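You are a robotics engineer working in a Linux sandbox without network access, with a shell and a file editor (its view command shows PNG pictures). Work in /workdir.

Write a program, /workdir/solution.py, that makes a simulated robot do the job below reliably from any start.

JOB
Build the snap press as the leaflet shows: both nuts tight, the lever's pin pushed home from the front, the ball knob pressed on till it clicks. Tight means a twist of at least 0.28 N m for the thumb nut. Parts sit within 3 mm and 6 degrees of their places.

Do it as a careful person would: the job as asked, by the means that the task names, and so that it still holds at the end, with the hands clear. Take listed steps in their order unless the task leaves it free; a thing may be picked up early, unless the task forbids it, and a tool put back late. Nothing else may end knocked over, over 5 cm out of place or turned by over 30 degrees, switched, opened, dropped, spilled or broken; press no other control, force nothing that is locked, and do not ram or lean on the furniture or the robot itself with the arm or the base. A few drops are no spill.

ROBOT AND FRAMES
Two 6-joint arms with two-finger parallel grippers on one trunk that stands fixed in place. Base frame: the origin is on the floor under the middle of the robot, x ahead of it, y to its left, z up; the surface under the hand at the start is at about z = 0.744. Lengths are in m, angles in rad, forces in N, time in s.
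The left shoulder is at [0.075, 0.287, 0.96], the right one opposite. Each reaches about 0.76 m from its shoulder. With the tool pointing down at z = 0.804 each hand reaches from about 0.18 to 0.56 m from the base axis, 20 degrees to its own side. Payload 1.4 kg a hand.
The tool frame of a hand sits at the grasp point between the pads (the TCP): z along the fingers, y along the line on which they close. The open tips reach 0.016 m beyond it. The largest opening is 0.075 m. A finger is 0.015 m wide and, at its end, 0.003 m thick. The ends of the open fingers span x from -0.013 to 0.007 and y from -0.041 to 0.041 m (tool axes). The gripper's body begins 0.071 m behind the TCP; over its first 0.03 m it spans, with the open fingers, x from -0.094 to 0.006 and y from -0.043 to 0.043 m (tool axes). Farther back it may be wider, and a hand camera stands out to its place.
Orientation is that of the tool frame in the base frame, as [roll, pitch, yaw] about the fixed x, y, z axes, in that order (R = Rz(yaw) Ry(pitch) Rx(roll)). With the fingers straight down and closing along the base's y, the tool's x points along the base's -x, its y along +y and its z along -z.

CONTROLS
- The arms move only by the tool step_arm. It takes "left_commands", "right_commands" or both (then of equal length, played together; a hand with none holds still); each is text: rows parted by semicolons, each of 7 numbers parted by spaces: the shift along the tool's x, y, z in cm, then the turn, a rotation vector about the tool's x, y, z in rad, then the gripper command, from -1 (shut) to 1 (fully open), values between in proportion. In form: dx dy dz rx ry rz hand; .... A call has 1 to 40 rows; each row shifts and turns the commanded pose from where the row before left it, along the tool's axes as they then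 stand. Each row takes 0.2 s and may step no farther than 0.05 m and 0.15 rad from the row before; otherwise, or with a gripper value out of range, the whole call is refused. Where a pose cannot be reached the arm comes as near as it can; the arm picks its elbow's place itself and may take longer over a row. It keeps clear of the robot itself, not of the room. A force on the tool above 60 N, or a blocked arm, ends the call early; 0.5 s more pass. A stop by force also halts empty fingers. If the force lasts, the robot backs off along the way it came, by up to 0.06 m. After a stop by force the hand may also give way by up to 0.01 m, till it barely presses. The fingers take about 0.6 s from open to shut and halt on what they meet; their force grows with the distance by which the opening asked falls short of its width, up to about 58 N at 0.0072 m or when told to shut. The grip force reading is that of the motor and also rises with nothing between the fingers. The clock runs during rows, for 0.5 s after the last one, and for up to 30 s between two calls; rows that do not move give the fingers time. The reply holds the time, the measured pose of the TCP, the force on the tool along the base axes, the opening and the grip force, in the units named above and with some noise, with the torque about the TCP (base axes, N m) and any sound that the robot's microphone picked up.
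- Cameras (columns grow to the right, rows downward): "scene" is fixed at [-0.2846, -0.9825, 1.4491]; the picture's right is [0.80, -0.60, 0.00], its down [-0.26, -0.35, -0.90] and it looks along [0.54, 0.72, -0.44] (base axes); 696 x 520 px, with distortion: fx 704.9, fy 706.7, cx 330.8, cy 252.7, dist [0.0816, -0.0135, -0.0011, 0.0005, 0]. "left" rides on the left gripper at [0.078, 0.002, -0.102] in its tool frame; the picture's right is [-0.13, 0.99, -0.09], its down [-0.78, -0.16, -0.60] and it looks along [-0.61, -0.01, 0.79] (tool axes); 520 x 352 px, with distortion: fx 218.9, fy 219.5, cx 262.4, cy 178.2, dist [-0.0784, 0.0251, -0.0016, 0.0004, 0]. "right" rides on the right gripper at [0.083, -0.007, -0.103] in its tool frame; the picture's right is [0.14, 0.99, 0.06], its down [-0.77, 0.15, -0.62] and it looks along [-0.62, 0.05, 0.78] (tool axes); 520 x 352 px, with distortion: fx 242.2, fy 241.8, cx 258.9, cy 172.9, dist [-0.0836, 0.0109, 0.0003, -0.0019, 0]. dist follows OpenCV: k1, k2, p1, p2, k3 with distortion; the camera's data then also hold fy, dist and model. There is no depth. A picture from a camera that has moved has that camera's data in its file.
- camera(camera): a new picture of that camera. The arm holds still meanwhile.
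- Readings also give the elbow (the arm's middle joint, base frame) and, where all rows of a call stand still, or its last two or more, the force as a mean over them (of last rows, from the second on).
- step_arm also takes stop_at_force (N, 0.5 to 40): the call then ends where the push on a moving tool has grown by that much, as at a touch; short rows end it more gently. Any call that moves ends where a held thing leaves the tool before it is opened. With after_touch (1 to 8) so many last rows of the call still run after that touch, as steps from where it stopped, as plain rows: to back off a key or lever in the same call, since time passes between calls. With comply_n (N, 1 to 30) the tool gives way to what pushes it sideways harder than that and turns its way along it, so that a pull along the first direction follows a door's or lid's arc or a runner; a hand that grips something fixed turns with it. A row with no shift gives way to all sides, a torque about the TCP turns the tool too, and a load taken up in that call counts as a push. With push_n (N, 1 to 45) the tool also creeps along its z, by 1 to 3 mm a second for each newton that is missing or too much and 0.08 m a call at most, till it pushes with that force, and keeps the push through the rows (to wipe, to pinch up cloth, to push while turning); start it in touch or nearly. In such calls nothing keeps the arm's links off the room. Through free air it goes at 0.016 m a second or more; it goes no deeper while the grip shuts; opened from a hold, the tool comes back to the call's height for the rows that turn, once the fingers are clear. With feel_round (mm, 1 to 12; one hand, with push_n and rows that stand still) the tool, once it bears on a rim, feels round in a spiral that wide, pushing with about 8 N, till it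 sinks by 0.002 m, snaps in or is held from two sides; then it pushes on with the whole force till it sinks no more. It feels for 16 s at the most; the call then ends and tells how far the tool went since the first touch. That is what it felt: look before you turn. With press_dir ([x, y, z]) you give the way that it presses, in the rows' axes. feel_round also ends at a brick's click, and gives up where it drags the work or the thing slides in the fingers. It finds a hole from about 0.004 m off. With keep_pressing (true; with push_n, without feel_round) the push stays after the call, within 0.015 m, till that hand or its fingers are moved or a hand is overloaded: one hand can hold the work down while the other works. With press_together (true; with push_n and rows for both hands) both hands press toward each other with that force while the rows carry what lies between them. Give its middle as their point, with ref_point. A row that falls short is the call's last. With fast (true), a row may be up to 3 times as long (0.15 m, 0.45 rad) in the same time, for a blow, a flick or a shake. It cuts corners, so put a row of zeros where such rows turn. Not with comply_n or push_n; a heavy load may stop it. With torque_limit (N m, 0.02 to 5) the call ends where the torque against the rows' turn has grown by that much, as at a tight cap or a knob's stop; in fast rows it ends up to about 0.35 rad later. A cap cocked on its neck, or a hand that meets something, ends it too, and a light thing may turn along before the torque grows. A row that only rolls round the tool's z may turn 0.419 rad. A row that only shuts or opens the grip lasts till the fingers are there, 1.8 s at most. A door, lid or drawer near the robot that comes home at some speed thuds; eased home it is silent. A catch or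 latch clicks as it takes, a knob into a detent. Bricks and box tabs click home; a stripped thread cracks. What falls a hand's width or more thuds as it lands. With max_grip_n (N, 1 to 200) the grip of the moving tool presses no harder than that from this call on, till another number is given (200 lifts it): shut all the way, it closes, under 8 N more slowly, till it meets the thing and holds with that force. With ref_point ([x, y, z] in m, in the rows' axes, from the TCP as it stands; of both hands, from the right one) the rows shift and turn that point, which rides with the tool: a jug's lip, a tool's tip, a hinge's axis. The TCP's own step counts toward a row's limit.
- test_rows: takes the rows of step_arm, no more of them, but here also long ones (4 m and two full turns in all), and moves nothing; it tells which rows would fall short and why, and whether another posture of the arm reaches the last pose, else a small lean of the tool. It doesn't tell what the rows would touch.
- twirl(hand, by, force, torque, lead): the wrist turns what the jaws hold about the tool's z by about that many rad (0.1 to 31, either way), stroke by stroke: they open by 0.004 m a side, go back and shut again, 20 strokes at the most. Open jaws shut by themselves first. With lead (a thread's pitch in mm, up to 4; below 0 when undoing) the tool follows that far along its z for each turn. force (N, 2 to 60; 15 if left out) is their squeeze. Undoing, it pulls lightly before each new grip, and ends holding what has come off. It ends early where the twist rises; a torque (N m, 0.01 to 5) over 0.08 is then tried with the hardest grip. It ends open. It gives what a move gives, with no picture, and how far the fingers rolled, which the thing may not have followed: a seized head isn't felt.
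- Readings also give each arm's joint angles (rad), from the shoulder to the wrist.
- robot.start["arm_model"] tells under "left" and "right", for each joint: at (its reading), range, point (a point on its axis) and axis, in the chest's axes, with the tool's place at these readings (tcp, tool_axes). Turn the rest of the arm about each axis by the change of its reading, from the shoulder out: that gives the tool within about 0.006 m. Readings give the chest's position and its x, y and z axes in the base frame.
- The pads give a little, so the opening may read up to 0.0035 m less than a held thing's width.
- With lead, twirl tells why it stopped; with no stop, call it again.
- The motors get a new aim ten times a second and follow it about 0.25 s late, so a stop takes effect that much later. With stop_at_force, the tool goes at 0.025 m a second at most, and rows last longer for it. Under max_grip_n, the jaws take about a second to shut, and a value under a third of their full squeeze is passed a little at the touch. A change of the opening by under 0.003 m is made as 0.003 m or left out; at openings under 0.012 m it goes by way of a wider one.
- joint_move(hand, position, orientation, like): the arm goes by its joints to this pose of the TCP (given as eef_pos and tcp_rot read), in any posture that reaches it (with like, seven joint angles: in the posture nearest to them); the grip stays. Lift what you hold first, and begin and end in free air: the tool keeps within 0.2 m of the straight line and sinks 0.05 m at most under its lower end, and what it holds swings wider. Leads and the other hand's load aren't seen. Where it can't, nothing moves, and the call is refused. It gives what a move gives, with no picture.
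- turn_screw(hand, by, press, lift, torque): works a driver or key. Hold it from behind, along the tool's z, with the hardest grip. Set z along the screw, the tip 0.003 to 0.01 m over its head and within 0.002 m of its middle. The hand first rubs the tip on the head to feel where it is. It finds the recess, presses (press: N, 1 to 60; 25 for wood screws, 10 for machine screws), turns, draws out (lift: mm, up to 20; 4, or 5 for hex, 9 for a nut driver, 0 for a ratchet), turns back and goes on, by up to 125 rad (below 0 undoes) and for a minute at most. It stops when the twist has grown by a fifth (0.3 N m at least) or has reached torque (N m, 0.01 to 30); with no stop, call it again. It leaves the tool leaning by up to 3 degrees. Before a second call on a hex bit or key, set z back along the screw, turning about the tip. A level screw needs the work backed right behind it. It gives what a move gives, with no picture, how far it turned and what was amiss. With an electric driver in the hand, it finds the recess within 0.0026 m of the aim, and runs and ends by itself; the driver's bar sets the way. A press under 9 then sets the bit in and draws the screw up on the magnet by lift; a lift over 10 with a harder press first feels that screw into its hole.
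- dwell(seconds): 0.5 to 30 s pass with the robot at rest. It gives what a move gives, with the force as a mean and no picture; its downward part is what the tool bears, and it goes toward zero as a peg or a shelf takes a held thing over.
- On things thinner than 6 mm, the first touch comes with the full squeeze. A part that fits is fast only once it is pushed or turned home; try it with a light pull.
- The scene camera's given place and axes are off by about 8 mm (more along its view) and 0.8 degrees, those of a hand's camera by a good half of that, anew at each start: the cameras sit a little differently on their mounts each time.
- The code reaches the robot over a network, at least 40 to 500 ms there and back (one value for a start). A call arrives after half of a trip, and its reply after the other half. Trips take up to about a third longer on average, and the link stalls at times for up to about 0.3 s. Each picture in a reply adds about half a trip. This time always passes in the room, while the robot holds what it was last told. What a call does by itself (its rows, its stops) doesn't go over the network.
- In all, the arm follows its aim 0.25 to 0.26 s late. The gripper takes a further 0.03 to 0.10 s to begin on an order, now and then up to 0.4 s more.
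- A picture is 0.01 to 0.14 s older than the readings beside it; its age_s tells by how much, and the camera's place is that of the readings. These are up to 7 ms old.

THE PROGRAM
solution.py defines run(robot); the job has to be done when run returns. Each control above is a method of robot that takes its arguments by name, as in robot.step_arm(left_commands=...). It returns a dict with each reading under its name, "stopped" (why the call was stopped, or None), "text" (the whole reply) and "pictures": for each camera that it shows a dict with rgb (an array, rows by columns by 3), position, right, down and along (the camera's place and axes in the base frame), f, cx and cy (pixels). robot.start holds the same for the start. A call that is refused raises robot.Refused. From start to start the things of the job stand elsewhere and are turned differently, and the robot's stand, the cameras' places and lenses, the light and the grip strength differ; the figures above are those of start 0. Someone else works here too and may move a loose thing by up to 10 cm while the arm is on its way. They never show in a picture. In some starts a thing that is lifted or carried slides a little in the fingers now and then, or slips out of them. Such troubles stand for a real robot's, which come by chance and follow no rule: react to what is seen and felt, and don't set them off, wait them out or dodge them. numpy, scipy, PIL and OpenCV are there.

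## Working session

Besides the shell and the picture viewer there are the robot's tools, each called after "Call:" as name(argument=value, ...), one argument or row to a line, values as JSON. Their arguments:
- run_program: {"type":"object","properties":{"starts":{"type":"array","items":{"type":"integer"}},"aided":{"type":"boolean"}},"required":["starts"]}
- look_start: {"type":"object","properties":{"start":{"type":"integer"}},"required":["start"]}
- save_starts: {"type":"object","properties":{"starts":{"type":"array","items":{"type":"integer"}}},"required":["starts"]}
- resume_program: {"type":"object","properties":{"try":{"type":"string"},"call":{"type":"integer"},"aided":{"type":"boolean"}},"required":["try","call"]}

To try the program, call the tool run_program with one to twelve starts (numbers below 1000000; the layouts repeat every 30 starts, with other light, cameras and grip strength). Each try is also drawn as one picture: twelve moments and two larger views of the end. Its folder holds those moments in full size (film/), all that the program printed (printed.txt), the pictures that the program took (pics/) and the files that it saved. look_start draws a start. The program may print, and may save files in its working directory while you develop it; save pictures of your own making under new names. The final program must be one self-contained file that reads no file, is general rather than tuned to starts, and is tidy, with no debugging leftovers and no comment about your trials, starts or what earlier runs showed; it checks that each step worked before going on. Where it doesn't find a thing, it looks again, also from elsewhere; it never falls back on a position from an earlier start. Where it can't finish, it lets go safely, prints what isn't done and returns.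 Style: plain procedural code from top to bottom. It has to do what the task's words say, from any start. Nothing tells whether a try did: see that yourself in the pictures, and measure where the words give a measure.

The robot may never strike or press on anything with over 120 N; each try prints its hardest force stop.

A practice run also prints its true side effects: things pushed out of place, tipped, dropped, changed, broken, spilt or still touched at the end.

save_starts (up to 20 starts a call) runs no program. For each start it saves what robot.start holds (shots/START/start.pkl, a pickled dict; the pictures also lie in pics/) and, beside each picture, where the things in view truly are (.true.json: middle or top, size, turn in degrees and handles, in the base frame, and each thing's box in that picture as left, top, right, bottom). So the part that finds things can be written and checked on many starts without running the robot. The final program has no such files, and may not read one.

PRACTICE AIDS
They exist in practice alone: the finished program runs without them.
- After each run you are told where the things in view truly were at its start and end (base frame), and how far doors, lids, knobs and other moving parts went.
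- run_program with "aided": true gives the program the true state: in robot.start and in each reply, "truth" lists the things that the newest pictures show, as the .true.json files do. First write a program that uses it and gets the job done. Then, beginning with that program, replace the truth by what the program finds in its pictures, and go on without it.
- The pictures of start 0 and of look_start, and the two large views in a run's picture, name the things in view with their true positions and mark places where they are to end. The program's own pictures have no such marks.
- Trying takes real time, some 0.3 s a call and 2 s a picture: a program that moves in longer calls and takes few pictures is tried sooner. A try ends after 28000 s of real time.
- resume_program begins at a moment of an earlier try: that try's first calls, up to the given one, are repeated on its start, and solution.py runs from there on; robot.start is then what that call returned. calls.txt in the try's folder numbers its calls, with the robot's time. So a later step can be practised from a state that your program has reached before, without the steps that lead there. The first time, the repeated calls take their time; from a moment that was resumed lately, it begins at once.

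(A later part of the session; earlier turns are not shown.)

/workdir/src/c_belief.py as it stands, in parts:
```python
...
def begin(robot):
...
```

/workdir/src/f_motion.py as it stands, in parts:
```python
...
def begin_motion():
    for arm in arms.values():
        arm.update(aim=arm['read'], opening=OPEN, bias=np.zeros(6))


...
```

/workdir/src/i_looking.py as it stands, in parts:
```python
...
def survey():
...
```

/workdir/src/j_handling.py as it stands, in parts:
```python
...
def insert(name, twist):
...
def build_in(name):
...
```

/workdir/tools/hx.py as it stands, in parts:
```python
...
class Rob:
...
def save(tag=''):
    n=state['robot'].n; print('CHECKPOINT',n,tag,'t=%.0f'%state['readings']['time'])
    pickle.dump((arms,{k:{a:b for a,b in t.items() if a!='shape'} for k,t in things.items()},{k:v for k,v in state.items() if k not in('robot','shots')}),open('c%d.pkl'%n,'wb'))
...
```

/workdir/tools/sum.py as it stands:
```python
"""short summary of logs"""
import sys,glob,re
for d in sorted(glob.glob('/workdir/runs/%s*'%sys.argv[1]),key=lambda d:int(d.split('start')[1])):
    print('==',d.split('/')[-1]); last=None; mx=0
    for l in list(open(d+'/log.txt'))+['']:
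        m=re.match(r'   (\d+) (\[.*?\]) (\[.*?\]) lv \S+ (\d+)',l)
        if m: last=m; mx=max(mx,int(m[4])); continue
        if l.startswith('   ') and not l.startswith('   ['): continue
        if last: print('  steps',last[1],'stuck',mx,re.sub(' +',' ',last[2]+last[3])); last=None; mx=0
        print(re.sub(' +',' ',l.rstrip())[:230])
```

```bash
cd /workdir; cat > solution.py <<'E'
import sys; sys.path.insert(0,'/workdir/tools')
from hx import *
def run(robot):
    t0=time.time(); begin(Rob(robot)); begin_motion()
    try:
        survey()
        for name in list(SEATS)[:8]:
            save(name)
            build_in(name)
    except Trouble as e: say(e)
    except Exception:
        import traceback; say(traceback.format_exc()[-900:])
    save('end'); say(time.time()-t0)
E
ls pics view start0/pics | head -60; df -h /workdir | tail -1
```

```text
pics:

start0/pics:
000_left.json
000_left.png
000_right.json
000_right.png
000_scene.json
000_scene.png

view:
a.png
b.png
d0.png
d1.png
d10.png
d11.png
d12.png
d13.png
d14.png
d15.png
d16.png
d17.png
d18.png
d19.png
d2.png
d20.png
d21.png
d22.png
d23.png
d24.png
d25.png
d26.png
d27.png
d28.png
d29.png
d3.png
d4.png
d5.png
d6.png
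d7.png
d8.png
d9.png
fit6.pkl
fit6b.pkl
fit6c.pkl
/dev/vda        252G  2.7G   79G   4% /
```

Call:
run_program(
  starts=[16,20],
)

```text
start 16: the program ran to its end; ended at 608 s after 463 calls; force stops 1, the hardest at 60 N; side effects: press spring1 is still touched; picture: runs/021_start16/film.png
truly, at the start (base frame, m): die table middle [0.665, 0.318, 0.752], turned -22.0 degrees; edge fence middle [0.49, -0.409, 0.758], turned 74.0 degrees; lower die middle [0.497, -0.179, 0.779], turned -158.0 degrees; return spring middle [0.425, -0.152, 0.793], turned -100.0 degrees; return spring middle [0.407, -0.26, 0.793], turned -100.0 degrees; guide bar middle [0.356, 0.258, 0.768], turned 93.0 degrees; ram middle [0.504, -0.292, 0.797], turned -127.0 degrees; press head middle [0.473, 0.397, 0.782], turned -100.0 degrees; press lever middle [0.41, 0.278, 0.771], turned 86.0 degrees; pivot pin middle [0.501, -0.236, 0.774], turned -54.0 degrees; thumb nut middle [0.416, -0.206, 0.775], turned -41.0 degrees; thumb nut middle [0.397, -0.313, 0.775], turned 111.0 degrees; ball knob middle [0.34, -0.132, 0.76], turned -83.0 degrees; cone spring middle [0.375, -0.535, 0.775], turned -114.0 degrees; tension disc middle [0.396, -0.487, 0.769], turned -114.0 degrees; tension nut middle [0.426, -0.558, 0.773], turned -114.0 degrees
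truly, at the end (base frame, m): die table middle [0.37, 0.056, 0.752], turned -105.0 degrees; edge fence middle [0.487, -0.006, 0.776], turned 87.0 degrees; lower die middle [0.449, -0.004, 0.775], turned -158.0 degrees; return spring middle [0.425, -0.152, 0.793], turned -100.0 degrees; return spring middle [0.452, 0.068, 0.934], turned 136.0 degrees; guide bar middle [0.356, 0.258, 0.768], turned 93.0 degrees; ram middle [0.504, -0.292, 0.797], turned -127.0 degrees; press head middle [0.473, 0.397, 0.782], turned -100.0 degrees; press lever middle [0.41, 0.278, 0.771], turned 86.0 degrees; pivot pin middle [0.501, -0.236, 0.774], turned -54.0 degrees; thumb nut middle [0.416, -0.206, 0.775], turned -41.0 degrees; thumb nut middle [0.397, -0.313, 0.775], turned 111.0 degrees; ball knob middle [0.34, -0.132, 0.76], turned -83.0 degrees; leaflet middle [0.661, -0.015, 0.887], turned -93.0 degrees; parts board middle [0.406, 0.267, 0.753], turned -89.0 degrees; pin rack middle [0.501, -0.236, 0.762], turned -87.0 degrees
the spring 1 does not go in
505.6911840438843

start 20: the program ran to its end; ended at 141 s after 82 calls; force stops 0; side effects: press table is still touched; picture: runs/021_start20/film.png
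truly, at the start (base frame, m): die table middle [0.61, 0.469, 0.751], turned -66.0 degrees; edge fence middle [0.638, -0.217, 0.757], turned 143.0 degrees; lower die middle [0.444, -0.095, 0.778], turned -164.0 degrees; return spring middle [0.336, -0.063, 0.791], turned -75.0 degrees; return spring middle [0.365, -0.167, 0.791], turned -75.0 degrees; guide bar middle [0.294, 0.325, 0.767], turned 79.0 degrees; ram middle [0.484, -0.199, 0.796], turned -177.0 degrees; press head middle [0.457, 0.459, 0.776], turned -143.0 degrees; press lever middle [0.364, 0.37, 0.77], turned -91.0 degrees; pivot pin middle [0.464, -0.147, 0.772], turned 138.0 degrees; thumb nut middle [0.351, -0.115, 0.773], turned 118.0 degrees; thumb nut middle [0.379, -0.219, 0.773], turned -11.0 degrees; ball knob middle [0.407, 0.009, 0.759], turned -67.0 degrees; cone spring middle [0.353, -0.374, 0.777], turned -79.0 degrees; tension disc middle [0.343, -0.317, 0.771], turned -79.0 degrees; tension nut middle [0.415, -0.363, 0.775], turned -79.0 degrees
truly, at the end (base frame, m): die table middle [0.391, 0.145, 0.79], turned -87.0 degrees; edge fence middle [0.638, -0.217, 0.757], turned 143.0 degrees; lower die middle [0.444, -0.095, 0.778], turned -164.0 degrees; return spring middle [0.336, -0.063, 0.791], turned -75.0 degrees; return spring middle [0.365, -0.167, 0.791], turned -75.0 degrees; guide bar middle [0.294, 0.325, 0.767], turned 79.0 degrees; ram middle [0.484, -0.199, 0.796], turned -177.0 degrees; press head middle [0.457, 0.459, 0.776], turned -143.0 degrees; press lever middle [0.364, 0.37, 0.77], turned -91.0 degrees; pivot pin middle [0.464, -0.147, 0.772], turned 138.0 degrees; thumb nut middle [0.351, -0.115, 0.773], turned 118.0 degrees; ball knob middle [0.407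, 0.009, 0.759], turned -67.0 degrees; parts board middle [0.362, 0.338, 0.753], turned -91.0 degrees; leaflet middle [0.602, 0.167, 0.872], turned -91.0 degrees; peg board middle [0.358, -0.141, 0.758], turned -75.0 degrees; pin rack middle [0.464, -0.147, 0.761], turned -69.0 degrees
the right arm was stopped
117.71652841567993
```

```bash
cd /workdir; python tools/sum.py 021; grep -v follow runs/021_start16/log.txt | sed -n 1,140p | cut -c1-150
```

```text
== 021_start16
CHECKPOINT 20 die table t=28
grip die table left cost 5.2 w 50.3 50.0 s 0.968 [ 1.1 -0.3 0.1 1.7 0.6 0.2]
carry die table inf
grip die table right cost 2.6 w 50.6 0.0 s 0.973 [ 1. -0.3 -0.3 4. -8.5 -4.5]
carry die table inf
 [76] stopped in row 1 (right hand): the force on the tool passed its limit at 60 N (the readings are from after the stop); the commanded pose is now the measured one stops so far: 1, the hardest at 60 N | stopped in row 1 (right 
grip die table right cost 2.9 w 50.6 0.0 s 0.973 [ 15.7 17.5 9.5 -105.1 34.4 4.9]
 [77] stops so far: 1, the hardest at 60 N
carry die table 1.4440171194183835
 [79] stops so far: 1, the hardest at 60 N
 [81] stops so far: 1, the hardest at 60 N
 [82] stops so far: 1, the hardest at 60 N
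 [83] stops so far: 1, the hardest at 60 N
  steps 0 stuck 0 [ 1.5 3.3 22.8][ 0.7 -0.1 0. ]
 [87] stops so far: 1, the hardest at 60 N
  steps 1 stuck 0 [ 0.3 1.8 19.7][ 0.6 0. -0. ]
 [88] stops so far: 1, the hardest at 60 N
  steps 2 stuck 0 [-1.3 0.7 17.5][ 0.5 0.2 -0.1]
 [90] stops so far: 1, the hardest at 60 N
  steps 3 stuck 0 [-1.3 1.1 15.5][ 1.1 0.1 -0.1]
 [93] stops so far: 1, the hardest at 60 N
  steps 4 stuck 0 [-1.4 0.9 15.1][ 1.1 0. -0.1]
 [95] stops so far: 1, the hardest at 60 N
  steps 5 stuck 0 [-0.2 0.6 15.3][ 1.1 -0. -0.1]
 [97] stops so far: 1, the hardest at 60 N
  steps 6 stuck 0 [ 0.9 0.2 15.5][ 1.2 -0.1 -0.2]
 [100] stops so far: 1, the hardest at 60 N
  steps 7 stuck 0 [ 0.8 0.1 15.6][ 1.2 -0.1 -0.2]
 [102] stops so far: 1, the hardest at 60 N
  steps 8 stuck 0 [ 0.7 0. 15.6][ 1.2 -0. -0.2]
 [104] stops so far: 1, the hardest at 60 N
  steps 9 stuck 0 [ 1.1 0.3 15.5][ 1.3 -0.2 -0.2]
 [107] stops so far: 1, the hardest at 60 N
  steps 10 stuck 0 [ 0.6 -0.1 14.7][ 1.2 -0.1 -0.2]
 [109] stops so far: 1, the hardest at 60 N
  steps 11 stuck 0 [ 0.3 -0.2 13.3][ 1.3 -0.1 -0.2]
 [111] stops so far: 1, the hardest at 60 N
  steps 12 stuck 0 [-2.7 -2.6 9.8][ 0.9 0.3 -0.2]
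 [114] stops so far: 1, the hardest at 60 N
  steps 13 stuck 0 [-2.4 -2.5 5.8][ 1.1 0.1 -0.2]
 [115] stops so far: 1, the hardest at 60 N
  steps 14 stuck 0 [-0.1 -0.6 7.6][ 1.3 -0.2 -0.2]
 [116] stops so far: 1, the hardest at 60 N
  steps 15 stuck 1 [ 0. -0.5 7.8][ 1.4 -0.3 -0.2]
 [117] stops so far: 1, the hardest at 60 N
  steps 16 stuck 2 [-0. -0.6 7.8][ 1.4 -0.2 -0.2]
 [118] stops so far: 1, the hardest at 60 N
  steps 17 stuck 3 [ 0.5 -0.2 8.1][ 1.5 -0.3 -0.2]
 [119] stops so far: 1, the hardest at 60 N
  steps 18 stuck 4 [ 0.4 -0.3 7.8][ 1.4 -0.3 -0.2]
 [120] stops so far: 1, the hardest at 60 N
  steps 19 stuck 5 [ 0.3 -0.3 7.7][ 1.4 -0.3 -0.2]
 [121] stops so far: 1, the hardest at 60 N
  steps 20 stuck 6 [-0.9 0.9 8. ][ 1.4 -0.2 -0.2]
 [122] stops so far: 1, the hardest at 60 N
  steps 21 stuck 7 [-0.9 0.8 7.9][ 1.4 -0.2 -0.2]
 [123] stops so far: 1, the hardest at 60 N
  steps 22 stuck 8 [-1.1 0.7 8. ][ 1.4 -0.2 -0.2]
 [124] stops so far: 1, the hardest at 60 N
  steps 23 stuck 9 [-1. 0.7 7.9][ 1.4 -0.3 -0.2]
 [125] stops so far: 1, the hardest at 60 N
  steps 24 stuck 10 [-0.3 0.2 8. ][ 1.4 -0.2 -0.2]
 [126] stops so far: 1, the hardest at 60 N
  steps 25 stuck 11 [ 0.3 -0.7 8. ][ 1.4 -0.3 -0.2]
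 [127] stops so far: 1, the hardest at 60 N
  steps 26 stuck 12 [ 0. -1.1 7.6][ 1.3 -0.1 -0.2]
 [128] stops so far: 1, the hardest at 60 N
  steps 27 stuck 13 [ 1. -0.3 9.6][ 1.4 -0.3 -0.2]
 [129] stops so far: 1, the hardest at 60 N
  steps 28 stuck 14 [ 2.2 0.7 11.6][ 1.5 -0.4 -0.2]
 [130] stops so far: 1, the hardest at 60 N
  steps 29 stuck 15 [ 1. -0.3 13. ][ 1.2 -0.1 -0.2]
 [131] stops so far: 1, the hardest at 60 N
  steps 30 stuck 16 [ 0.6 -0.6 14. ][ 1.2 -0. -0.2]
 [132] stops so far: 1, the hardest at 60 N
  steps 31 stuck 17 [ 0.8 -0.4 13.9][ 1.2 -0. -0.2]
 [133] stops so far: 1, the hardest at 60 N
  steps 32 stuck 18 [-0.7 1.6 13.6][ 1.3 -0.1 -0.2]
 [134] stops so far: 1, the hardest at 60 N
  steps 33 stuck 19 [-2.1 0.4 11.6][ 1. 0.2 -0.2]
 [135] stops so far: 1, the hardest at 60 N
  steps 34 stuck 19 [ 1.4 3.2 16.6][ 1.4 -0.3 -0.2]
 [136] stops so far: 1, the hardest at 60 N
  steps 35 stuck 20 [-0.5 1.7 17.2][ 1.2 0. -0.2]
 [137] stops so far: 1, the hardest at 60 N
  steps 36 stuck 21 [-3. -0.2 15.8][ 0.9 0.4 -0.2]
 [138] stops so far: 1, the hardest at 60 N
  steps 37 stuck 21 [-2.2 0.4 15.4][ 1. 0.2 -0.2]
 [139] stops so far: 1, the hardest at 60 N
  steps 38 stuck 22 [-4.2 -1.2 13.4][ 0.7 0.6 -0.2]
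 [140] stops so far: 1, the hardest at 60 N
  steps 39 stuck 22 [-0.8 -2. 14.6][ 0.9 0.3 -0.2]
 [141] stops so far: 1, the hardest at 60 N
  steps 40 stuck 23 [-0.5 -1.7 14.6][ 0.9 0.2 -0.2]
 [142] stops so far: 1, the hardest at 60 N
  steps 41 stuck 24 [-0.5 -1.7 14.6][ 0.9 0.2 -0.2]
 [143] stops so far: 1, the hardest at 60 N
  steps 42 stuck 25 [ 1.4 -0.2 16.9][ 1.2 -0.1 -0.2]
 [144] stops so far: 1, the hardest at 60 N
  steps 43 stuck 26 [-1.9 -2.8 12.1][ 0.9 0.2 -0.2]
 [145] stops so far: 1, the hardest at 60 N
  steps 44 stuck 26 [-0.4 -1.7 12.8][ 1. 0.1 -0.2]
 [146] stops so far: 1, the hardest at 60 N
  steps 45 stuck 26 [ 1.9 -0.2 13.7][ 1.2 -0.2 -0.2]
 [147] stops so far: 1, the hardest at 60 N
  steps 46 stuck 26 [ 2.1 -0.4 13.9][ 1.3 -0.3 -0.2]
 [148] stops so far: 1, the hardest at 60 N
  steps 47 stuck 27 [ 0.4 -1.7 12. ][ 1.1 -0. -0.2]
 [149] stops so far: 1, the hardest at 60 N
  steps 48 stuck 27 [ 1.4 -0.9 11.6][ 1.2 -0.2 -0.2]
 [150] stops so far: 1, the hardest at 60 N
  steps 49 stuck 27 [ 2.2 -0.3 11.4][ 1.3 -0.3 -0.2]
 [151] stops so far: 1, the hardest at 60 N
  steps 50 stuck 28 [ 0.5 -1.6 8.5][ 1.2 -0.1 -0.2]
 [152] stops so far: 1, the hardest at 60 N
  steps 51 stuck 28 [ 2.3 -0.3 6.9][ 1.5 -0.6 -0.2]
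 [153] stops so far: 1, the hardest at 60 N
  steps 52 stuck 28 [ 2.1 -0.4 5.5][ 1.5 -0.6 -0.2]
 [154] stops so far: 1, the hardest at 60 N
  steps 53 stuck 28 [ 1.3 -1.1 3.8][ 1.5 -0.6 -0.2]
 [155] stops so far: 1, the hardest at 60 N
  steps 54 stuck 1 [ 1.3 -1.1 3.7][ 1.5 -0.6 -0.2]
 [156] stops so far: 1, the hardest at 60 N
  steps 55 stuck 2 [ 0.7 -1.6 2.8][ 1.4 -0.5 -0.2]
 [157] stops so far: 1, the hardest at 60 N
  steps 56 stuck 3 [ 0.9 -1.4 -0.8][ 1.3 -0.4 -0.2]
 [158] stops so far: 1, the hardest at 60 N
  steps 57 stuck 0 [ 1.1 -1.3 -1.5][ 1.4 -0.5 -0.2]
 [159] stops so far: 1, the hardest at 60 N
 [160] stops so far: 1, the hardest at 60 N
placed die table [ 1.28 -1.38 -1.57 1.44 -0.5 -0.17]
CHECKPOINT 162 lower die t=232
 [163] stops so far: 1, the hardest at 60 N
 [164] stops so far: 1, the hardest at 60 N
 [165] stops so far: 1, the hardest at 60 N
 [167] stops so far: 1, the hardest at 60 N
 [169] stops so far: 1, the hardest at 60 N
 [170] stops so far: 1, the hardest at 60 N
 [172] stops so far: 1, the hardest at 60 N
 [173] stops so far: 1, the hardest at 60 N
 [174] stops so far: 1, the hardest at 60 N
grip lower die right cost 0.5 w 21.4 20.3 s 0.972 [-0.2 -0.6 0.5 1.3 -9.6 0.9]
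 [175] stops so far: 1, the hardest at 60 N
carry lower die 0.17729929573007328
 [177] stops so far: 1, the hardest at 60 N
 [179] stops so far: 1, the hardest at 60 N
 [180] stops so far: 1, the hardest at 60 N
 [181] stops so far: 1, the hardest at 60 N
  steps 0 stuck 0 [-2.8 2. 23.4][ 0.3 0.1 -0.1]
 [185] stops so far: 1, the hardest at 60 N
  steps 1 stuck 0 [-3.4 1.5 20.5][ 0.1 0.3 -0.1]
 [186] stops so far: 1, the hardest at 60 N
  steps 2 stuck 0 [-0.7 3.6 18.4][ 0.3 0. -0.1]
 [187] stops so far: 1, the hardest at 60 N
  steps 3 stuck 0 [-0.9 0.3 18.3][0. 0.4 0.1]
 [190] stops so far: 1, the hardest at 60 N
  steps 4 stuck 0 [-0.9 -0.3 17.4][-0.1 0.6 0.1]
 [192] stops so far: 1, the hardest at 60 N
  steps 5 stuck 0 [-0.5 -0.2 17.2][-0.1 0.5 0.1]
 [194] stops so far: 1, the hardest at 60 N
  steps 6 stuck 0 [ 1. -0.2 17.1][0.1 0.4 0.1]
 [197] stops so far: 1, the hardest at 60 N
  steps 7 stuck 0 [ 0.9 0.1 17.1][0.6 0.6 0.2]
 [199] stops so far: 1, the hardest at 60 N
  steps 8 stuck 0 [ 0.4 -0.3 15.4][0.6 0.8 0.3]
 [201] stops so far: 1, the hardest at 60 N
  steps 9 stuck 0 [ 0.6 -0.2 15.8][0.5 0.7 0.2]
 [204] stops so far: 1, the hardest at 60 N
  steps 10 stuck 0 [-2.1 -1.7 13.4][0.6 1.3 0.2]
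 [206] stops so far: 1, the hardest at 60 N
  steps 11 stuck 0 [-1.8 -1.3 12.3][1. 1.4 0.3]
 [208] stops so far: 1, the hardest at 60 N
  steps 12 stuck 0 [ 0.5 0.5 13.8][1.4 0.9 0.3]
 [211] stops so far: 1, the hardest at 60 N
  steps 13 stuck 0 [ 1.6 1.4 15.4][1.6 0.8 0.3]
 [213] stops so far: 1, the hardest at 60 N
  steps 14 stuck 1 [-1.1 -0.1 4.6][1.7 0.8 0.3]
 [215] stops so far: 1, the hardest at 60 N
  steps 15 stuck 0 [-1.1 -0.2 1.5][1.7 0.7 0.3]
 [216] stops so far: 1, the hardest at 60 N
  steps 16 stuck 0 [-1.1 -0.2 1.1][1.9 0.6 0.3]
 [217] stops so far: 1, the hardest at 60 N
  steps 17 stuck 0 [-1. -0.2 0.7][1.9 0.6 0.3]
 [218] stops so far: 1, the hardest at 60 N
  steps 18 stuck 1 [-0.5 0.2 0.4][1.9 0.5 0.3]
 [219] stops so far: 1, the hardest at 60 N
 [220] stops so far: 1, the hardest at 60 N
placed lower die [ -0.26 -0.08 0.35 1.65 0.5 -14.7 ]
CHECKPOINT 222 fence t=308
 [223] stops so far: 1, the hardest at 60 N
 [224] stops so far: 1, the hardest at 60 N
 [225] stops so far: 1, the hardest at 60 N
 [227] stops so far: 1, the hardest at 60 N
 [229] stops so far: 1, the hardest at 60 N
 [230] stops so far: 1, the hardest at 60 N
 [232] stops so far: 1, the hardest at 60 N
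 [233] stops so far: 1, the hardest at 60 N
grip fence right cost 3.6 w 15.6 15.4 s 0.972 [ 0.2 -0.7 0.1 7.7 -2. 3.1]
 [234] stops so far: 1, the hardest at 60 N
carry fence 0.6870904658163545
 [236] stops so far: 1, the hardest at 60 N
 [238] stops so far: 1, the hardest at 60 N
 [239] stops so far: 1, the hardest at 60 N
 [240] stops so far: 1, the hardest at 60 N
  steps 0 stuck 0 [-0.8 0.4 26.1][ 0.6 -0.1 -0. ]
 [244] stops so far: 1, the hardest at 60 N
  steps 1 stuck 0 [-0.5 0.6 26. ][ 0.6 -0.2 -0. ]
 [245] stops so far: 1, the hardest at 60 N
  steps 2 stuck 0 [-0.2 0.8 23.7][ 0.7 -0.3 -0. ]
 [246] stops so far: 1, the hardest at 60 N
  steps 3 stuck 0 [-0.2 -0.5 21.8][ 0.6 -0.2 -0.1]
 [249] stops so far: 1, the hardest at 60 N
  steps 4 stuck 0 [-0.1 -0.5 21.3][ 0.6 -0.2 -0.1]
 [251] stops so far: 1, the hardest at 60 N
  steps 5 stuck 0 [-0.1 -0.6 21.3][ 0.7 -0.3 -0.1]
 [253] stops so far: 1, the hardest at 60 N
  steps 6 stuck 0 [ 0.7 -0.1 20.9][ 0.8 -0.4 -0.1]
 [256] stops so far: 1, the hardest at 60 N
  steps 7 stuck 0 [-0.1 -0.7 21. ][ 0.7 -0.3 -0.1]
 [258] stops so far: 1, the hardest at 60 N
  steps 8 stuck 0 [-1.5 -1.7 18.6][ 0.6 -0. -0.1]
 [260] stops so far: 1, the hardest at 60 N
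  steps 9 stuck 0 [-0.4 -0.9 18.3][ 0.7 -0.2 -0.1]
 [263] stops so far: 1, the hardest at 60 N
  steps 10 stuck 0 [ 0.4 -0.3 18.6][ 0.8 -0.3 -0.1]
 [265] stops so far: 1, the hardest at 60 N
  steps 11 stuck 0 [ 0.6 -0.2 18.9][ 0.9 -0.4 -0.2]
 [267] stops so far: 1, the hardest at 60 N
  steps 12 stuck 0 [ 0.5 -0.2 18.9][ 0.9 -0.4 -0.2]
 [270] stops so far: 1, the hardest at 60 N
  steps 13 stuck 0 [ 0.7 -0.1 18.9][ 0.9 -0.4 -0.3]
 [272] stops so far: 1, the hardest at 60 N
  steps 14 stuck 0 [ 0.1 -0.6 14.6][ 1. -0.6 -0.3]
 [274] stops so far: 1, the hardest at 60 N
  steps 15 stuck 0 [ 0.1 -0.5 14.3][ 0.9 -0.7 -0.3]
 [277] stops so far: 1, the hardest at 60 N
  steps 16 stuck 0 [ 0.3 -0.4 11.8][ 1. -0.8 -0.4]
 [278] stops so far: 1, the hardest at 60 N
  steps 17 stuck 0 [-0.4 -0.3 8.7][ 1. -0.8 -0.3]
 [279] stops so far: 1, the hardest at 60 N
  steps 18 stuck 0 [-0.1 -0.1 8.2][ 1. -0.8 -0.3]
 [280] stops so far: 1, the hardest at 60 N
  steps 19 stuck 0 [-0.2 -0.1 4.3][ 1.1 -1.1 -0.3]
 [281] stops so far: 1, the hardest at 60 N
  steps 20 stuck 0 [-0. -0.1 0.9][ 1.2 -1.2 -0.3]
 [282] stops so far: 1, the hardest at 60 N
  steps 21 stuck 0 [-0.1 -0.1 0.6][ 1.2 -1.2 -0.3]
 [283] stops so far: 1, the hardest at 60 N
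  steps 22 stuck 0 [-0. -0. 0.9][ 1.3 -1.4 -0.3]
 [284] stops so far: 1, the hardest at 60 N
 [285] stops so far: 1, the hardest at 60 N
placed fence [-0.02 -0.38 0.32 0.42 -1.05 0.06]
CHECKPOINT 287 spring 1 t=390
 [288] stops so far: 1, the hardest at 60 N
 [289] stops so far: 1, the hardest at 60 N
 [290] stops so far: 1, the hardest at 60 N
 [292] stops so far: 1, the hardest at 60 N
 [294] stops so far: 1, the hardest at 60 N
 [295] stops so far: 1, the hardest at 60 N
 [297] stops so far: 1, the hardest at 60 N
 [298] stops so far: 1, the hardest at 60 N
grip spring 1 right cost 0.6 w 19.8 19.6 s 0.972 [-0.6 0.3 -0.5 -4.7 -3.1 0. ]
 [299] stops so far: 1, the hardest at 60 N
carry spring 1 0.22398207757802113
 [301] stops so far: 1, the hardest at 60 N
 [302] stops so far: 1, the hardest at 60 N
 [304] stops so far: 1, the hardest at 60 N
 [305] stops so far: 1, the hardest at 60 N
 [306] stops so far: 1, the hardest at 60 N
  steps 0 stuck 0 [ -0.9 1.5 120.1][ 1. -0.2 -0.1]
 [310] stops so far: 1, the hardest at 60 N
  steps 1 stuck 0 [ -2.4 -0.4 112.9][0.5 0.2 0.1]
 [311] stops so far: 1, the hardest at 60 N
  steps 2 stuck 0 [ -1.2 0.2 112.9][0.6 0.1 0.4]
 [313] stops so far: 1, the hardest at 60 N
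  steps 3 stuck 0 [ -0.4 1.7 116.2][0.3 0. 0.4]
 [316] stops so far: 1, the hardest at 60 N
  steps 4 stuck 1 [ -0.5 1.4 116.3][0.2 0.2 0.4]
 [317] stops so far: 1, the hardest at 60 N
  steps 5 stuck 2 [ 0.6 -1.7 114.9][-0.2 0.3 0.4]
 [318] stops so far: 1, the hardest at 60 N
  steps 6 stuck 2 [ -0. -3. 111.8][-0.5 0.5 0.4]
 [319] stops so far: 1, the hardest at 60 N
  steps 7 stuck 2 [ 0.8 -1. 116.9][-0.2 0.4 0.3]
 [321] stops so far: 1, the hardest at 60 N
  steps 8 stuck 3 [ 1.3 0.3 122.1][0.1 0.3 0.3]
 [322] stops so far: 1, the hardest at 60 N
  steps 9 stuck 4 [ 0.2 -1.5 124.4][-0.3 0.6 0.3]
 [323] stops so far: 1, the hardest at 60 N
  steps 10 stuck 5 [ -0. 1.5 129.7][0.1 0.4 0.2]
 [324] stops so far: 1, the hardest at 60 N
  steps 11 stuck 6 [ -0.8 0.7 134.7][-0.1 0.5 0.2]
 [325] stops so far: 1, the hardest at 60 N
  steps 12 stuck 7 [ -0.8 0.8 139.9][-0.1 0.5 0.2]
 [326] stops so far: 1, the hardest at 60 N
  steps 13 stuck 8 [ -1.7 -1. 139.8][-0.4 0.7 0.2]
 [327] stops so far: 1, the hardest at 60 N
  steps 14 stuck 9 [ 0.5 2.7 146.2][0.5 0.1 0.2]
 [328] stops so far: 1, the hardest at 60 N
  steps 15 stuck 10 [ -1. 0.2 150.4][-0.1 0.6 0.3]
 [329] stops so far: 1, the hardest at 60 N
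  steps 16 stuck 11 [ 0.2 -0.2 155.1][0.1 0.4 0.3]
 [330] stops so far: 1, the hardest at 60 N
  steps 17 stuck 12 [ 1.8 0.6 165.6][0.5 0. 0.2]
 [331] stops so far: 1, the hardest at 60 N
  steps 18 stuck 13 [ 0.8 -0.5 176.2][0.3 0.2 0.2]
 [332] stops so far: 1, the hardest at 60 N
  steps 19 stuck 14 [ 0.8 -0.4 187.3][0.3 0.3 0.2]
 [333] stops so far: 1, the hardest at 60 N
  steps 20 stuck 15 [ -0.1 -1.1 194.6][0.6 0.2 0.3]
 [334] right hand out of reach, approached as far as the arm can: row 1 (row 1: joint 4 at its end (1 is at the shoulder); short by 0.009 m and 0.0 rad) | stops so far: 1, the hardest at 60 N
  steps 21 stuck 16 [ 0.1 -0.7 195.7][0.6 0.2 0.3]
 [335] stops so far: 1, the hardest at 60 N
  steps 22 stuck 17 [ 0.4 -0.7 197.2][0.6 0. 0.3]
< truncated lines 316-449 >
...89 stuck 55 [ 0.7 1.6 192.6][ 0.8 -0.5 0.8]
 [403] stops so far: 1, the hardest at 60 N
  steps 90 stuck 56 [ 0.9 2.1 195.8][ 0.9 -0.6 0.8]
 [404] stops so far: 1, the hardest at 60 N
  steps 91 stuck 57 [ 0.9 2.1 200.3][ 0.8 -0.5 0.8]
 [405] stops so far: 1, the hardest at 60 N
  steps 92 stuck 58 [ -0.6 2.2 199.5][ 0.7 -0.4 0.8]
 [406] stops so far: 1, the hardest at 60 N
  steps 93 stuck 59 [ -0.5 2.1 198.3][ 0.6 -0.3 0.8]
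 [407] stops so far: 1, the hardest at 60 N
  steps 94 stuck 59 [ -0.3 2.5 198.6][ 0.6 -0.4 0.8]
 [408] stops so far: 1, the hardest at 60 N
  steps 95 stuck 60 [ -0.7 1.8 198.7][ 0.5 -0.3 0.8]
 [409] stops so far: 1, the hardest at 60 N
  steps 96 stuck 61 [ -1.2 2. 198.6][ 0.6 -0.3 0.8]
 [410] stops so far: 1, the hardest at 60 N
  steps 97 stuck 62 [ -1.2 2. 198.6][ 0.6 -0.3 0.8]
 [411] stops so far: 1, the hardest at 60 N
  steps 98 stuck 63 [ -2.3 0.7 194.3][ 0.1 -0. 0.9]
 [412] stops so far: 1, the hardest at 60 N
  steps 99 stuck 63 [ -2.3 1.8 192.5][ 0.2 -0.1 0.8]
 [413] stops so far: 1, the hardest at 60 N
  steps 100 stuck 63 [ -2.4 1.7 193.1][ 0.2 -0.1 0.8]
 [414] stops so far: 1, the hardest at 60 N
  steps 101 stuck 64 [ -2.9 1.2 192.8][0. 0.1 0.8]
 [415] stops so far: 1, the hardest at 60 N
  steps 102 stuck 65 [ -2.6 1. 197.8][ 0.3 -0.2 0.8]
 [416] stops so far: 1, the hardest at 60 N
  steps 103 stuck 66 [ -3.3 0.2 197.4][0.1 0. 0.8]
 [417] stops so far: 1, the hardest at 60 N
  steps 104 stuck 67 [ -2.9 -1.4 197.5][-0.1 0.1 0.8]
 [418] stops so far: 1, the hardest at 60 N
  steps 105 stuck 68 [ -2.5 -1.2 199.3][ 0.1 -0. 0.8]
 [419] stops so far: 1, the hardest at 60 N
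  steps 106 stuck 69 [ -1.4 -1.7 198.9][0.1 0. 0.9]
 [420] stops so far: 1, the hardest at 60 N
  steps 107 stuck 70 [ -1.4 -1.7 198.9][0.1 0. 0.9]
 [421] stops so far: 1, the hardest at 60 N
  steps 108 stuck 71 [ -0.7 -2.2 198.8][0. 0. 0.8]
 [422] stops so far: 1, the hardest at 60 N
  steps 109 stuck 72 [ -0.7 -2.2 198.8][0. 0. 0.8]
 [423] stops so far: 1, the hardest at 60 N
  steps 110 stuck 73 [ -0.7 -2.2 198.8][0. 0. 0.8]
 [424] stops so far: 1, the hardest at 60 N
  steps 111 stuck 74 [ 0.5 -3.3 198.8][-0.1 -0. 0.9]
 [425] stops so far: 1, the hardest at 60 N
  steps 112 stuck 75 [ 0.7 -2.9 199. ][-0. -0. 0.9]
 [426] stops so far: 1, the hardest at 60 N
  steps 113 stuck 76 [ 2.6 -1.6 204.3][ 0.7 -0.5 0.9]
 [427] right hand out of reach, approached as far as the arm can: row 1 (row 1: joint 4 at its end (1 is at the shoulder); short by 0.005 m and 0.0 rad) | stops so far: 1, the hardest at 60 N
  steps 114 stuck 77 [ 2.8 -1.4 200.7][ 0.6 -0.5 0.9]
 [428] stops so far: 1, the hardest at 60 N
  steps 115 stuck 77 [ 2.3 -2.6 193.4][ 0.1 -0.2 0.9]
 [429] stops so far: 1, the hardest at 60 N
  steps 116 stuck 77 [ 2. -2.5 190.8][ 0.1 -0.1 0.9]
 [430] stops so far: 1, the hardest at 60 N
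  steps 117 stuck 77 [ 2.9 -1.6 189.8][ 0.4 -0.4 0.9]
 [431] stops so far: 1, the hardest at 60 N
  steps 118 stuck 77 [ 2.1 -3. 184.3][ 0.1 -0.2 0.9]
 [432] stops so far: 1, the hardest at 60 N
  steps 119 stuck 77 [ 2.7 -2.5 182.4][ 0.1 -0.3 0.9]
 [433] stops so far: 1, the hardest at 60 N
  steps 120 stuck 77 [ 2.6 -1.9 182.7][ 0.4 -0.3 0.9]
 [434] stops so far: 1, the hardest at 60 N
  steps 121 stuck 77 [ 2.6 -2.3 177. ][ 0. -0.2 0.9]
 [435] stops so far: 1, the hardest at 60 N
  steps 122 stuck 77 [ 3. -1.7 174.2][ 0.1 -0.2 0.9]
 [436] stops so far: 1, the hardest at 60 N
  steps 123 stuck 77 [ 2.8 -2.2 170.6][ 0. -0.2 0.9]
 [437] stops so far: 1, the hardest at 60 N
  steps 124 stuck 77 [ 2.4 -2.7 167.9][ 0.1 -0.2 0.9]
 [438] stops so far: 1, the hardest at 60 N
  steps 125 stuck 77 [ 2.4 -2.4 165.6][ 0. -0.2 0.9]
 [439] stops so far: 1, the hardest at 60 N
  steps 126 stuck 77 [ 1.8 -2.3 161.6][-0.1 -0.1 1. ]
 [440] stops so far: 1, the hardest at 60 N
  steps 127 stuck 77 [ 1.9 -1.9 158.2][ 0. -0.2 1. ]
 [441] stops so far: 1, the hardest at 60 N
  steps 128 stuck 77 [ 2.2 -1.8 155.3][-0.1 -0.1 1. ]
 [442] stops so far: 1, the hardest at 60 N
  steps 129 stuck 77 [ 2.4 -1.5 152.4][-0.1 -0.1 1. ]
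 [443] stops so far: 1, the hardest at 60 N
  steps 130 stuck 77 [ 1.1 -0.8 149.7][-0.1 -0. 1. ]
 [444] stops so far: 1, the hardest at 60 N
  steps 131 stuck 77 [ 1.6 0.1 149.2][ 0.1 -0.1 1. ]
 [445] stops so far: 1, the hardest at 60 N
  steps 132 stuck 77 [ 1.1 -0.7 148.3][ 0.2 -0.1 1. ]
 [446] stops so far: 1, the hardest at 60 N
  steps 133 stuck 77 [ 1.6 -1.3 147.7][ 0.2 -0.3 1. ]
 [447] stops so far: 1, the hardest at 60 N
  steps 134 stuck 78 [ 1.9 -1.6 147.4][ 0.2 -0.3 1. ]
 [448] stops so far: 1, the hardest at 60 N
  steps 135 stuck 79 [ 2.6 -0.7 148.2][ 0.4 -0.4 1. ]
 [449] stops so far: 1, the hardest at 60 N
  steps 136 stuck 80 [ 3.3 0.7 151.5][ 0.8 -0.7 1. ]
 [450] stops so far: 1, the hardest at 60 N
  steps 137 stuck 81 [ 2.7 0.2 151.8][ 0.7 -0.5 1. ]
 [451] stops so far: 1, the hardest at 60 N
  steps 138 stuck 82 [ 3.6 1.5 155.4][ 1. -0.7 1. ]
 [452] stops so far: 1, the hardest at 60 N
  steps 139 stuck 83 [ 3.2 0.7 155.7][ 0.9 -0.7 1. ]
 [453] stops so far: 1, the hardest at 60 N
  steps 140 stuck 84 [ 4. 1.8 157.4][ 1.1 -0.9 1. ]
 [454] stops so far: 1, the hardest at 60 N
  steps 141 stuck 85 [ 3.9 1.9 159. ][ 1.1 -0.8 1. ]
 [455] stops so far: 1, the hardest at 60 N
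  steps 142 stuck 86 [ 1.4 1.4 159.7][ 0.9 -0.6 0.9]
 [456] stops so far: 1, the hardest at 60 N
  steps 143 stuck 87 [ 2. 2.3 161.3][ 1. -0.7 0.9]
 [457] stops so far: 1, the hardest at 60 N
  steps 144 stuck 88 [ 0.5 3.3 162.9][ 1.1 -0.7 1. ]
 [458] stops so far: 1, the hardest at 60 N
  steps 145 stuck 89 [ -0.8 3.3 165.2][ 1.1 -0.7 0.9]
 [459] stops so far: 1, the hardest at 60 N
  steps 146 stuck 90 [ -1. 3.3 161.9][ 1. -0.6 0.9]
 [460] stops so far: 1, the hardest at 60 N
  steps 147 stuck 90 [ -0.8 3.4 157.9][ 0.9 -0.5 0.9]
 [461] stops so far: 1, the hardest at 60 N
  steps 148 stuck 90 [ -1.9 1.8 151.7][ 0.4 -0.2 0.9]
 [462] stops so far: 1, the hardest at 60 N
  steps 149 stuck 90 [ -1.1 3.2 151.8][ 0.7 -0.4 0.9]
 [463] stops so far: 1, the hardest at 60 N
CHECKPOINT 463 end t=608

== 021_start20
 [1] head pan, tilt: [0.152, 0.925]
 [3] head pan, tilt: [0.152, 0.925]
 [5] head pan, tilt: [0.152, 0.925]
 [7] head pan, tilt: [0.152, 0.925]
 [9] head pan, tilt: [0.152, 0.925]
 [11] head pan, tilt: [0.152, 0.925]
 [13] head pan, tilt: [0.152, 0.925]
 [15] head pan, tilt: [0.152, 0.925]
 [17] head pan, tilt: [0.152, 0.925]
 [19] head pan, tilt: [0.152, 0.925]
CHECKPOINT 20 die table t=23
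 [21] head pan, tilt: [0.152, 0.925]
 [22] head pan, tilt: [0.152, 0.925]
 [23] head pan, tilt: [0.152, 0.925]
 [25] head pan, tilt: [0.152, 0.925]
 [27] head pan, tilt: [0.152, 0.925]
 [28] head pan, tilt: [0.152, 0.925]
 [30] head pan, tilt: [0.152, 0.925]
 [31] head pan, tilt: [0.152, 0.925]
 [32] head pan, tilt: [0.152, 0.925]
 [33] head pan, tilt: [0.152, 0.925]
 [34] head pan, tilt: [0.152, 0.925]
grip die table left cost 5.0 w 26.3 25.4 s 0.958 [ 0.8 -2.8 -0.7 6.2 7.4 4.3]
 [35] head pan, tilt: [0.152, 0.925]
carry die table inf
 [37] head pan, tilt: [0.152, 0.925]
 [39] head pan, tilt: [0.152, 0.925]
 [40] head pan, tilt: [0.152, 0.925]
 [41] head pan, tilt: [0.152, 0.925]
 [42] head pan, tilt: [0.152, 0.925]
 [44] head pan, tilt: [0.152, 0.925]
 [45] head pan, tilt: [0.152, 0.925]
 [47] head pan, tilt: [0.152, 0.925]
 [49] head pan, tilt: [0.152, 0.925]
 [50] head pan, tilt: [0.152, 0.925]
 [52] head pan, tilt: [0.152, 0.925]
 [53] head pan, tilt: [0.152, 0.925]
 [54] head pan, tilt: [0.152, 0.925]
 [55] head pan, tilt: [0.152, 0.925]
grip die table left cost 4.4 w 49.8 49.1 s 0.957 [ 0.7 -0.9 0.2 1.2 -0.2 1.8]
 [56] head pan, tilt: [0.152, 0.925]
carry die table inf
 [58] head pan, tilt: [0.152, 0.925]
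 [60] head pan, tilt: [0.152, 0.925]
 [61] head pan, tilt: [0.152, 0.925]
 [62] head pan, tilt: [0.152, 0.925]
 [63] head pan, tilt: [0.152, 0.925]
 [65] head pan, tilt: [0.152, 0.925]
 [66] head pan, tilt: [0.152, 0.925]
 [68] head pan, tilt: [0.152, 0.925]
 [70] head pan, tilt: [0.152, 0.925]
 [71] head pan, tilt: [0.152, 0.925]
 [73] head pan, tilt: [0.152, 0.925]
 [74] head pan, tilt: [0.152, 0.925]
 [75] head pan, tilt: [0.152, 0.925]
grip die table left cost 2.4 w 49.9 49.1 s 0.959 [-0.4 0.1 -0.2 2. 5.5 -1.5]
 [76] head pan, tilt: [0.152, 0.925]
carry die table 1.0822666434572314
 [78] head pan, tilt: [0.152, 0.925]
 [80] head pan, tilt: [0.152, 0.925]
 [81] head pan, tilt: [0.152, 0.925]
 [82] right hand out of reach, approached as far as the arm can: row 29 (row 29: the arm would meet the other arm; short by 0.027 m and 0.07 rad) | head pan, tilt: [0.152, 0.925]
CHECKPOINT 82 end t=141

   look 2 l 
   look 4 l 
   look 6 r 
   look 8 r 
   look 10 l ba68
   look 12 l ba67
   look 14 l ba76
   look 16 r ba61
   look 18 r ba71
   look 20 r ba59
CHECKPOINT 20 die table t=28
   look 24 l di74
   look 26 l di67
   look 29 l di53
grip die table left cost 5.2 w 50.3 50.0 s 0.968 [ 1.1 -0.3  0.1  1.7  0.6  0.2]
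   look 36 l di62
carry die table inf
   look 38 l ba63 pe78 ra70 pi80 di81
   look 43 l ba70 pe76 ra79 nu67 pi73! di78 kn86
   look 46 r ba69 gu77 le62 di81
   look 48 r ba70 di7
   look 51 r ba65 di14 kn47
grip die table right cost 2.6 w 50.6 0.0 s 0.973 [ 1.  -0.3 -0.3  4.  -8.5 -4.5]
   look 56 r di15
carry die table inf
   look 58 r ba67 di19
   look 63 r ba68 di16
   look 66 r ba78 gu83 le66 di22
   look 68 r ba71 gu81 di16
   look 71 r ba69 di20
   [76] stopped in row 1 (right hand): the force on the tool passed its limit at 60 N (the readings are from after the stop); the commanded pose is no
grip die table right cost 2.9 w 50.6 0.0 s 0.973 [  15.7   17.5    9.5 -105.1   34.4    4.9]
   [77]  stops so far: 1, the hardest at 60 N
   look 78 r di15
carry die table 1.4440171194183835
   [79]  stops so far: 1, the hardest at 60 N
   look 80 r ba50 di33
   [81]  stops so far: 1, the hardest at 60 N
   [82]  stops so far: 1, the hardest at 60 N
   [83]  stops so far: 1, the hardest at 60 N
   look 84 l ba66 di39
   look 85 r ba51 di32
   look 86 l ba64 di37
   0 [ 1.5  3.3 22.8] [ 0.7 -0.1  0. ] lv 22.8 0 [0.2 0.3 0.3]
   [87]  stops so far: 1, the hardest at 60 N
   1 [ 0.3  1.8 19.7] [ 0.6  0.  -0. ] lv 19.8 0 [ 1.5 -0.1  0.6]
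   [88]  stops so far: 1, the hardest at 60 N
   look 89 r ba55 di31
   2 [-1.3  0.7 17.5] [ 0.5  0.2 -0.1] lv 19.2 0 [ 0.9  0.5 -0.4]
   [90]  stops so far: 1, the hardest at 60 N
   look 91 r ba49! di29
   look 92 l ba64 di23
   3 [-1.3  1.1 15.5] [ 1.1  0.1 -0.1] lv 17.0 0 [1.9 1.  0.5]
   [93]  stops so far: 1, the hardest at 60 N
   look 94 r ba52! di31
   4 [-1.4  0.9 15.1] [ 1.1  0.  -0.1] lv 15.0 0 [1.4 0.7 0. ]
   [95]  stops so far: 1, the hardest at 60 N
   look 96 r ba53 di34
   5 [-0.2  0.6 15.3] [ 1.1 -0.  -0.1] lv 14.5 0 [-1.9 -1.7  0.3]
   [97]  stops so far: 1, the hardest at 60 N
   look 98 r ba55 di23
   look 99 l ba65 di22
   6 [ 0.9  0.2 15.5] [ 1.2 -0.1 -0.2] lv 14.0 0 [-0.3  1.1 -0.7]
   [100]  stops so far: 1, the hardest at 60 N
   look 101 r ba54 di32
   7 [ 0.8  0.1 15.6] [ 1.2 -0.1 -0.2] lv 13.5 0 [0.5 0.6 0.1]
   [102]  stops so far: 1, the hardest at 60 N
   look 103 r ba52 di34
   8 [ 0.7  0.  15.6] [ 1.2 -0.  -0.2] lv 13.0 0 [0.1 0.1 0.4]
   [104]  stops so far: 1, the hardest at 60 N
   look 105 r ba49 di32
   look 106 l ba65 di21
   9 [ 1.1  0.3 15.5] [ 1.3 -0.2 -0.2] lv 12.5 0 [ 0.5 -0.7 -0.1]
   [107]  stops so far: 1, the hardest at 60 N
   look 108 r ba54 di31
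   10 [ 0.6 -0.1 14.7] [ 1.2 -0.1 -0.2] lv 12.0 0 [ 1.8  0.7 -0.7]
   [109]  stops so far: 1, the hardest at 60 N
   look 110 r ba50! di31
   11 [ 0.3 -0.2 13.3] [ 1.3 -0.1 -0.2] lv 11.5 0 [2.5 1.3 0.4]
   [111]  stops so far: 1, the hardest at 60 N
   look 112 r ba49 di23
   look 113 l ba64 di31
   12 [-2.7 -2.6  9.8] [ 0.9  0.3 -0.2] lv 10.5 0 [ 2.9  1.8 -0.8]
   [114]  stops so far: 1, the hardest at 60 N
   13 [-2.4 -2.5  5.8] [ 1.1  0.1 -0.2] lv 6.8 0 [1.7 1.1 0.1]
   [115]  stops so far: 1, the hardest at 60 N
   14 [-0.1 -0.6  7.6] [ 1.3 -0.2 -0.2] lv 2.8 0 [-2.  -0.6 -0.1]
   [116]  stops so far: 1, the hardest at 60 N
   15 [ 0.  -0.5  7.8] [ 1.4 -0.3 -0.2] lv 2.6 1 [-1.3 -1.2  1. ]
   [117]  stops so far: 1, the hardest at 60 N
   16 [-0.  -0.6  7.8] [ 1.4 -0.2 -0.2] lv 2.7 2 [-0.7 -0.7  1.1]
   [118]  stops so far: 1, the hardest at 60 N
   17 [ 0.5 -0.2  8.1] [ 1.5 -0.3 -0.2] lv 2.6 3 [-1.9 -1.5  0. ]
   [119]  stops so far: 1, the hardest at 60 N
   18 [ 0.4 -0.3  7.8] [ 1.4 -0.3 -0.2] lv 2.8 4 [-0.2 -1.7 -0.8]
   [120]  stops so far: 1, the hardest at 60 N
   19 [ 0.3 -0.3  7.7] [ 1.4 -0.3 -0.2] lv 2.4 5 [-2.3 -1.2 -0.4]
   [121]  stops so far: 1, the hardest at 60 N
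   20 [-0.9  0.9  8. ] [ 1.4 -0.2 -0.2] lv 2.2 6 [-0.9 -0.7 -0.3]
   [122]  stops so far: 1, the hardest at 60 N
   21 [-0.9  0.8  7.9] [ 1.4 -0.2 -0.2] lv 2.4 7 [0.3 0.4 0.1]
   [123]  stops so far: 1, the hardest at 60 N
   22 [-1.1  0.7  8. ] [ 1.4 -0.2 -0.2] lv 2.2 8 [1.4 0.7 0.2]
   [124]  stops so far: 1, the hardest at 60 N
   23 [-1.   0.7  7.9] [ 1.4 -0.3 -0.2] lv 2.2 9 [ 0.3 -0.1 -0.5]
   [125]  stops so far: 1, the hardest at 60 N
   24 [-0.3  0.2  8. ] [ 1.4 -0.2 -0.2] lv 2.0 10 [ 0.7  0.3 -0.4]
   [126]  stops so far: 1, the hardest at 60 N
   25 [ 0.3 -0.7  8. ] [ 1.4 -0.3 -0.2] lv 2.0 11 [ 0.2 -0.2 -0.3]
   [127]  stops so far: 1, the hardest at 60 N
   26 [ 0.  -1.1  7.6] [ 1.3 -0.1 -0.2] lv 1.9 12 [-1.6 -0.4  0.5]
   [128]  stops so far: 1, the hardest at 60 N
   27 [ 1.  -0.3  9.6] [ 1.4 -0.3 -0.2] lv 1.4 13 [-1.  -0.8  0.2]
   [129]  stops so far: 1, the hardest at 60 N
   28 [ 2.2  0.7 11.6] [ 1.5 -0.4 -0.2] lv 3.3 14 [-1.9 -0.1 -0.8]
   [130]  stops so far: 1, the hardest at 60 N
   29 [ 1.  -0.3 13. ] [ 1.2 -0.1 -0.2] lv 5.2 15 [-1.6 -2.7 -0.9]
   [131]  stops so far: 1, the hardest at 60 N
   30 [ 0.6 -0.6 14. ] [ 1.2 -0.  -0.2] lv 6.5 16 [-1.4 -1.1  0.2]
   [132]  stops so far: 1, the hardest at 60 N
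   31 [ 0.8 -0.4 13.9] [ 1.2 -0.  -0.2] lv 7.4 17 [-1.8 -0.2 -0.5]
   [133]  stops so far: 1, the hardest at 60 N
   32 [-0.7  1.6 13.6] [ 1.3 -0.1 -0.2] lv 7.2 18 [1.5 1.2 0. ]
   [134]  stops so far: 1, the hardest at 60 N
   33 [-2.1  0.4 11.6] [ 1.   0.2 -0.2] lv 6.8 19 [0.9 0.1 0. ]
   [135]  stops so far: 1, the hardest at 60 N
   34 [ 1.4  3.2 16.6] [ 1.4 -0.3 -0.2] lv 5.8 19 [-2.3 -2.   0.4]
   [136]  stops so far: 1, the hardest at 60 N
   35 [-0.5  1.7 17.2] [ 1.2  0.  -0.2] lv 9.7 20 [1.5 0.7 0.1]
   [137]  stops so far: 1, the hardest at 60 N
   36 [-3.  -0.2 15.8] [ 0.9  0.4 -0.2] lv 10.2 21 [ 1.7  0.3 -0.5]
   [138]  stops so far: 1, the hardest at 60 N
   37 [-2.2  0.4 15.4] [ 1.   0.2 -0.2] lv 9.2 21 [1.1 1.8 0.4]
   [139]  stops so far: 1, the hardest at 60 N
   38 [-4.2 -1.2 13.4] [ 0.7  0.6 -0.2] lv 8.3 22 [2.  1.5 0.3]
   [140]  stops so far: 1, the hardest at 60 N
   39 [-0.8 -2.  14.6] [ 0.9  0.3 -0.2] lv 7.3 22 [-2.5 -1.7  0.4]
   [141]  stops so far: 1, the hardest at 60 N
   40 [-0.5 -1.7 14.6] [ 0.9  0.2 -0.2] lv 7.4 23 [-1.1 -0.5  0.6]
   [142]  stops so far: 1, the hardest at 60 N
```

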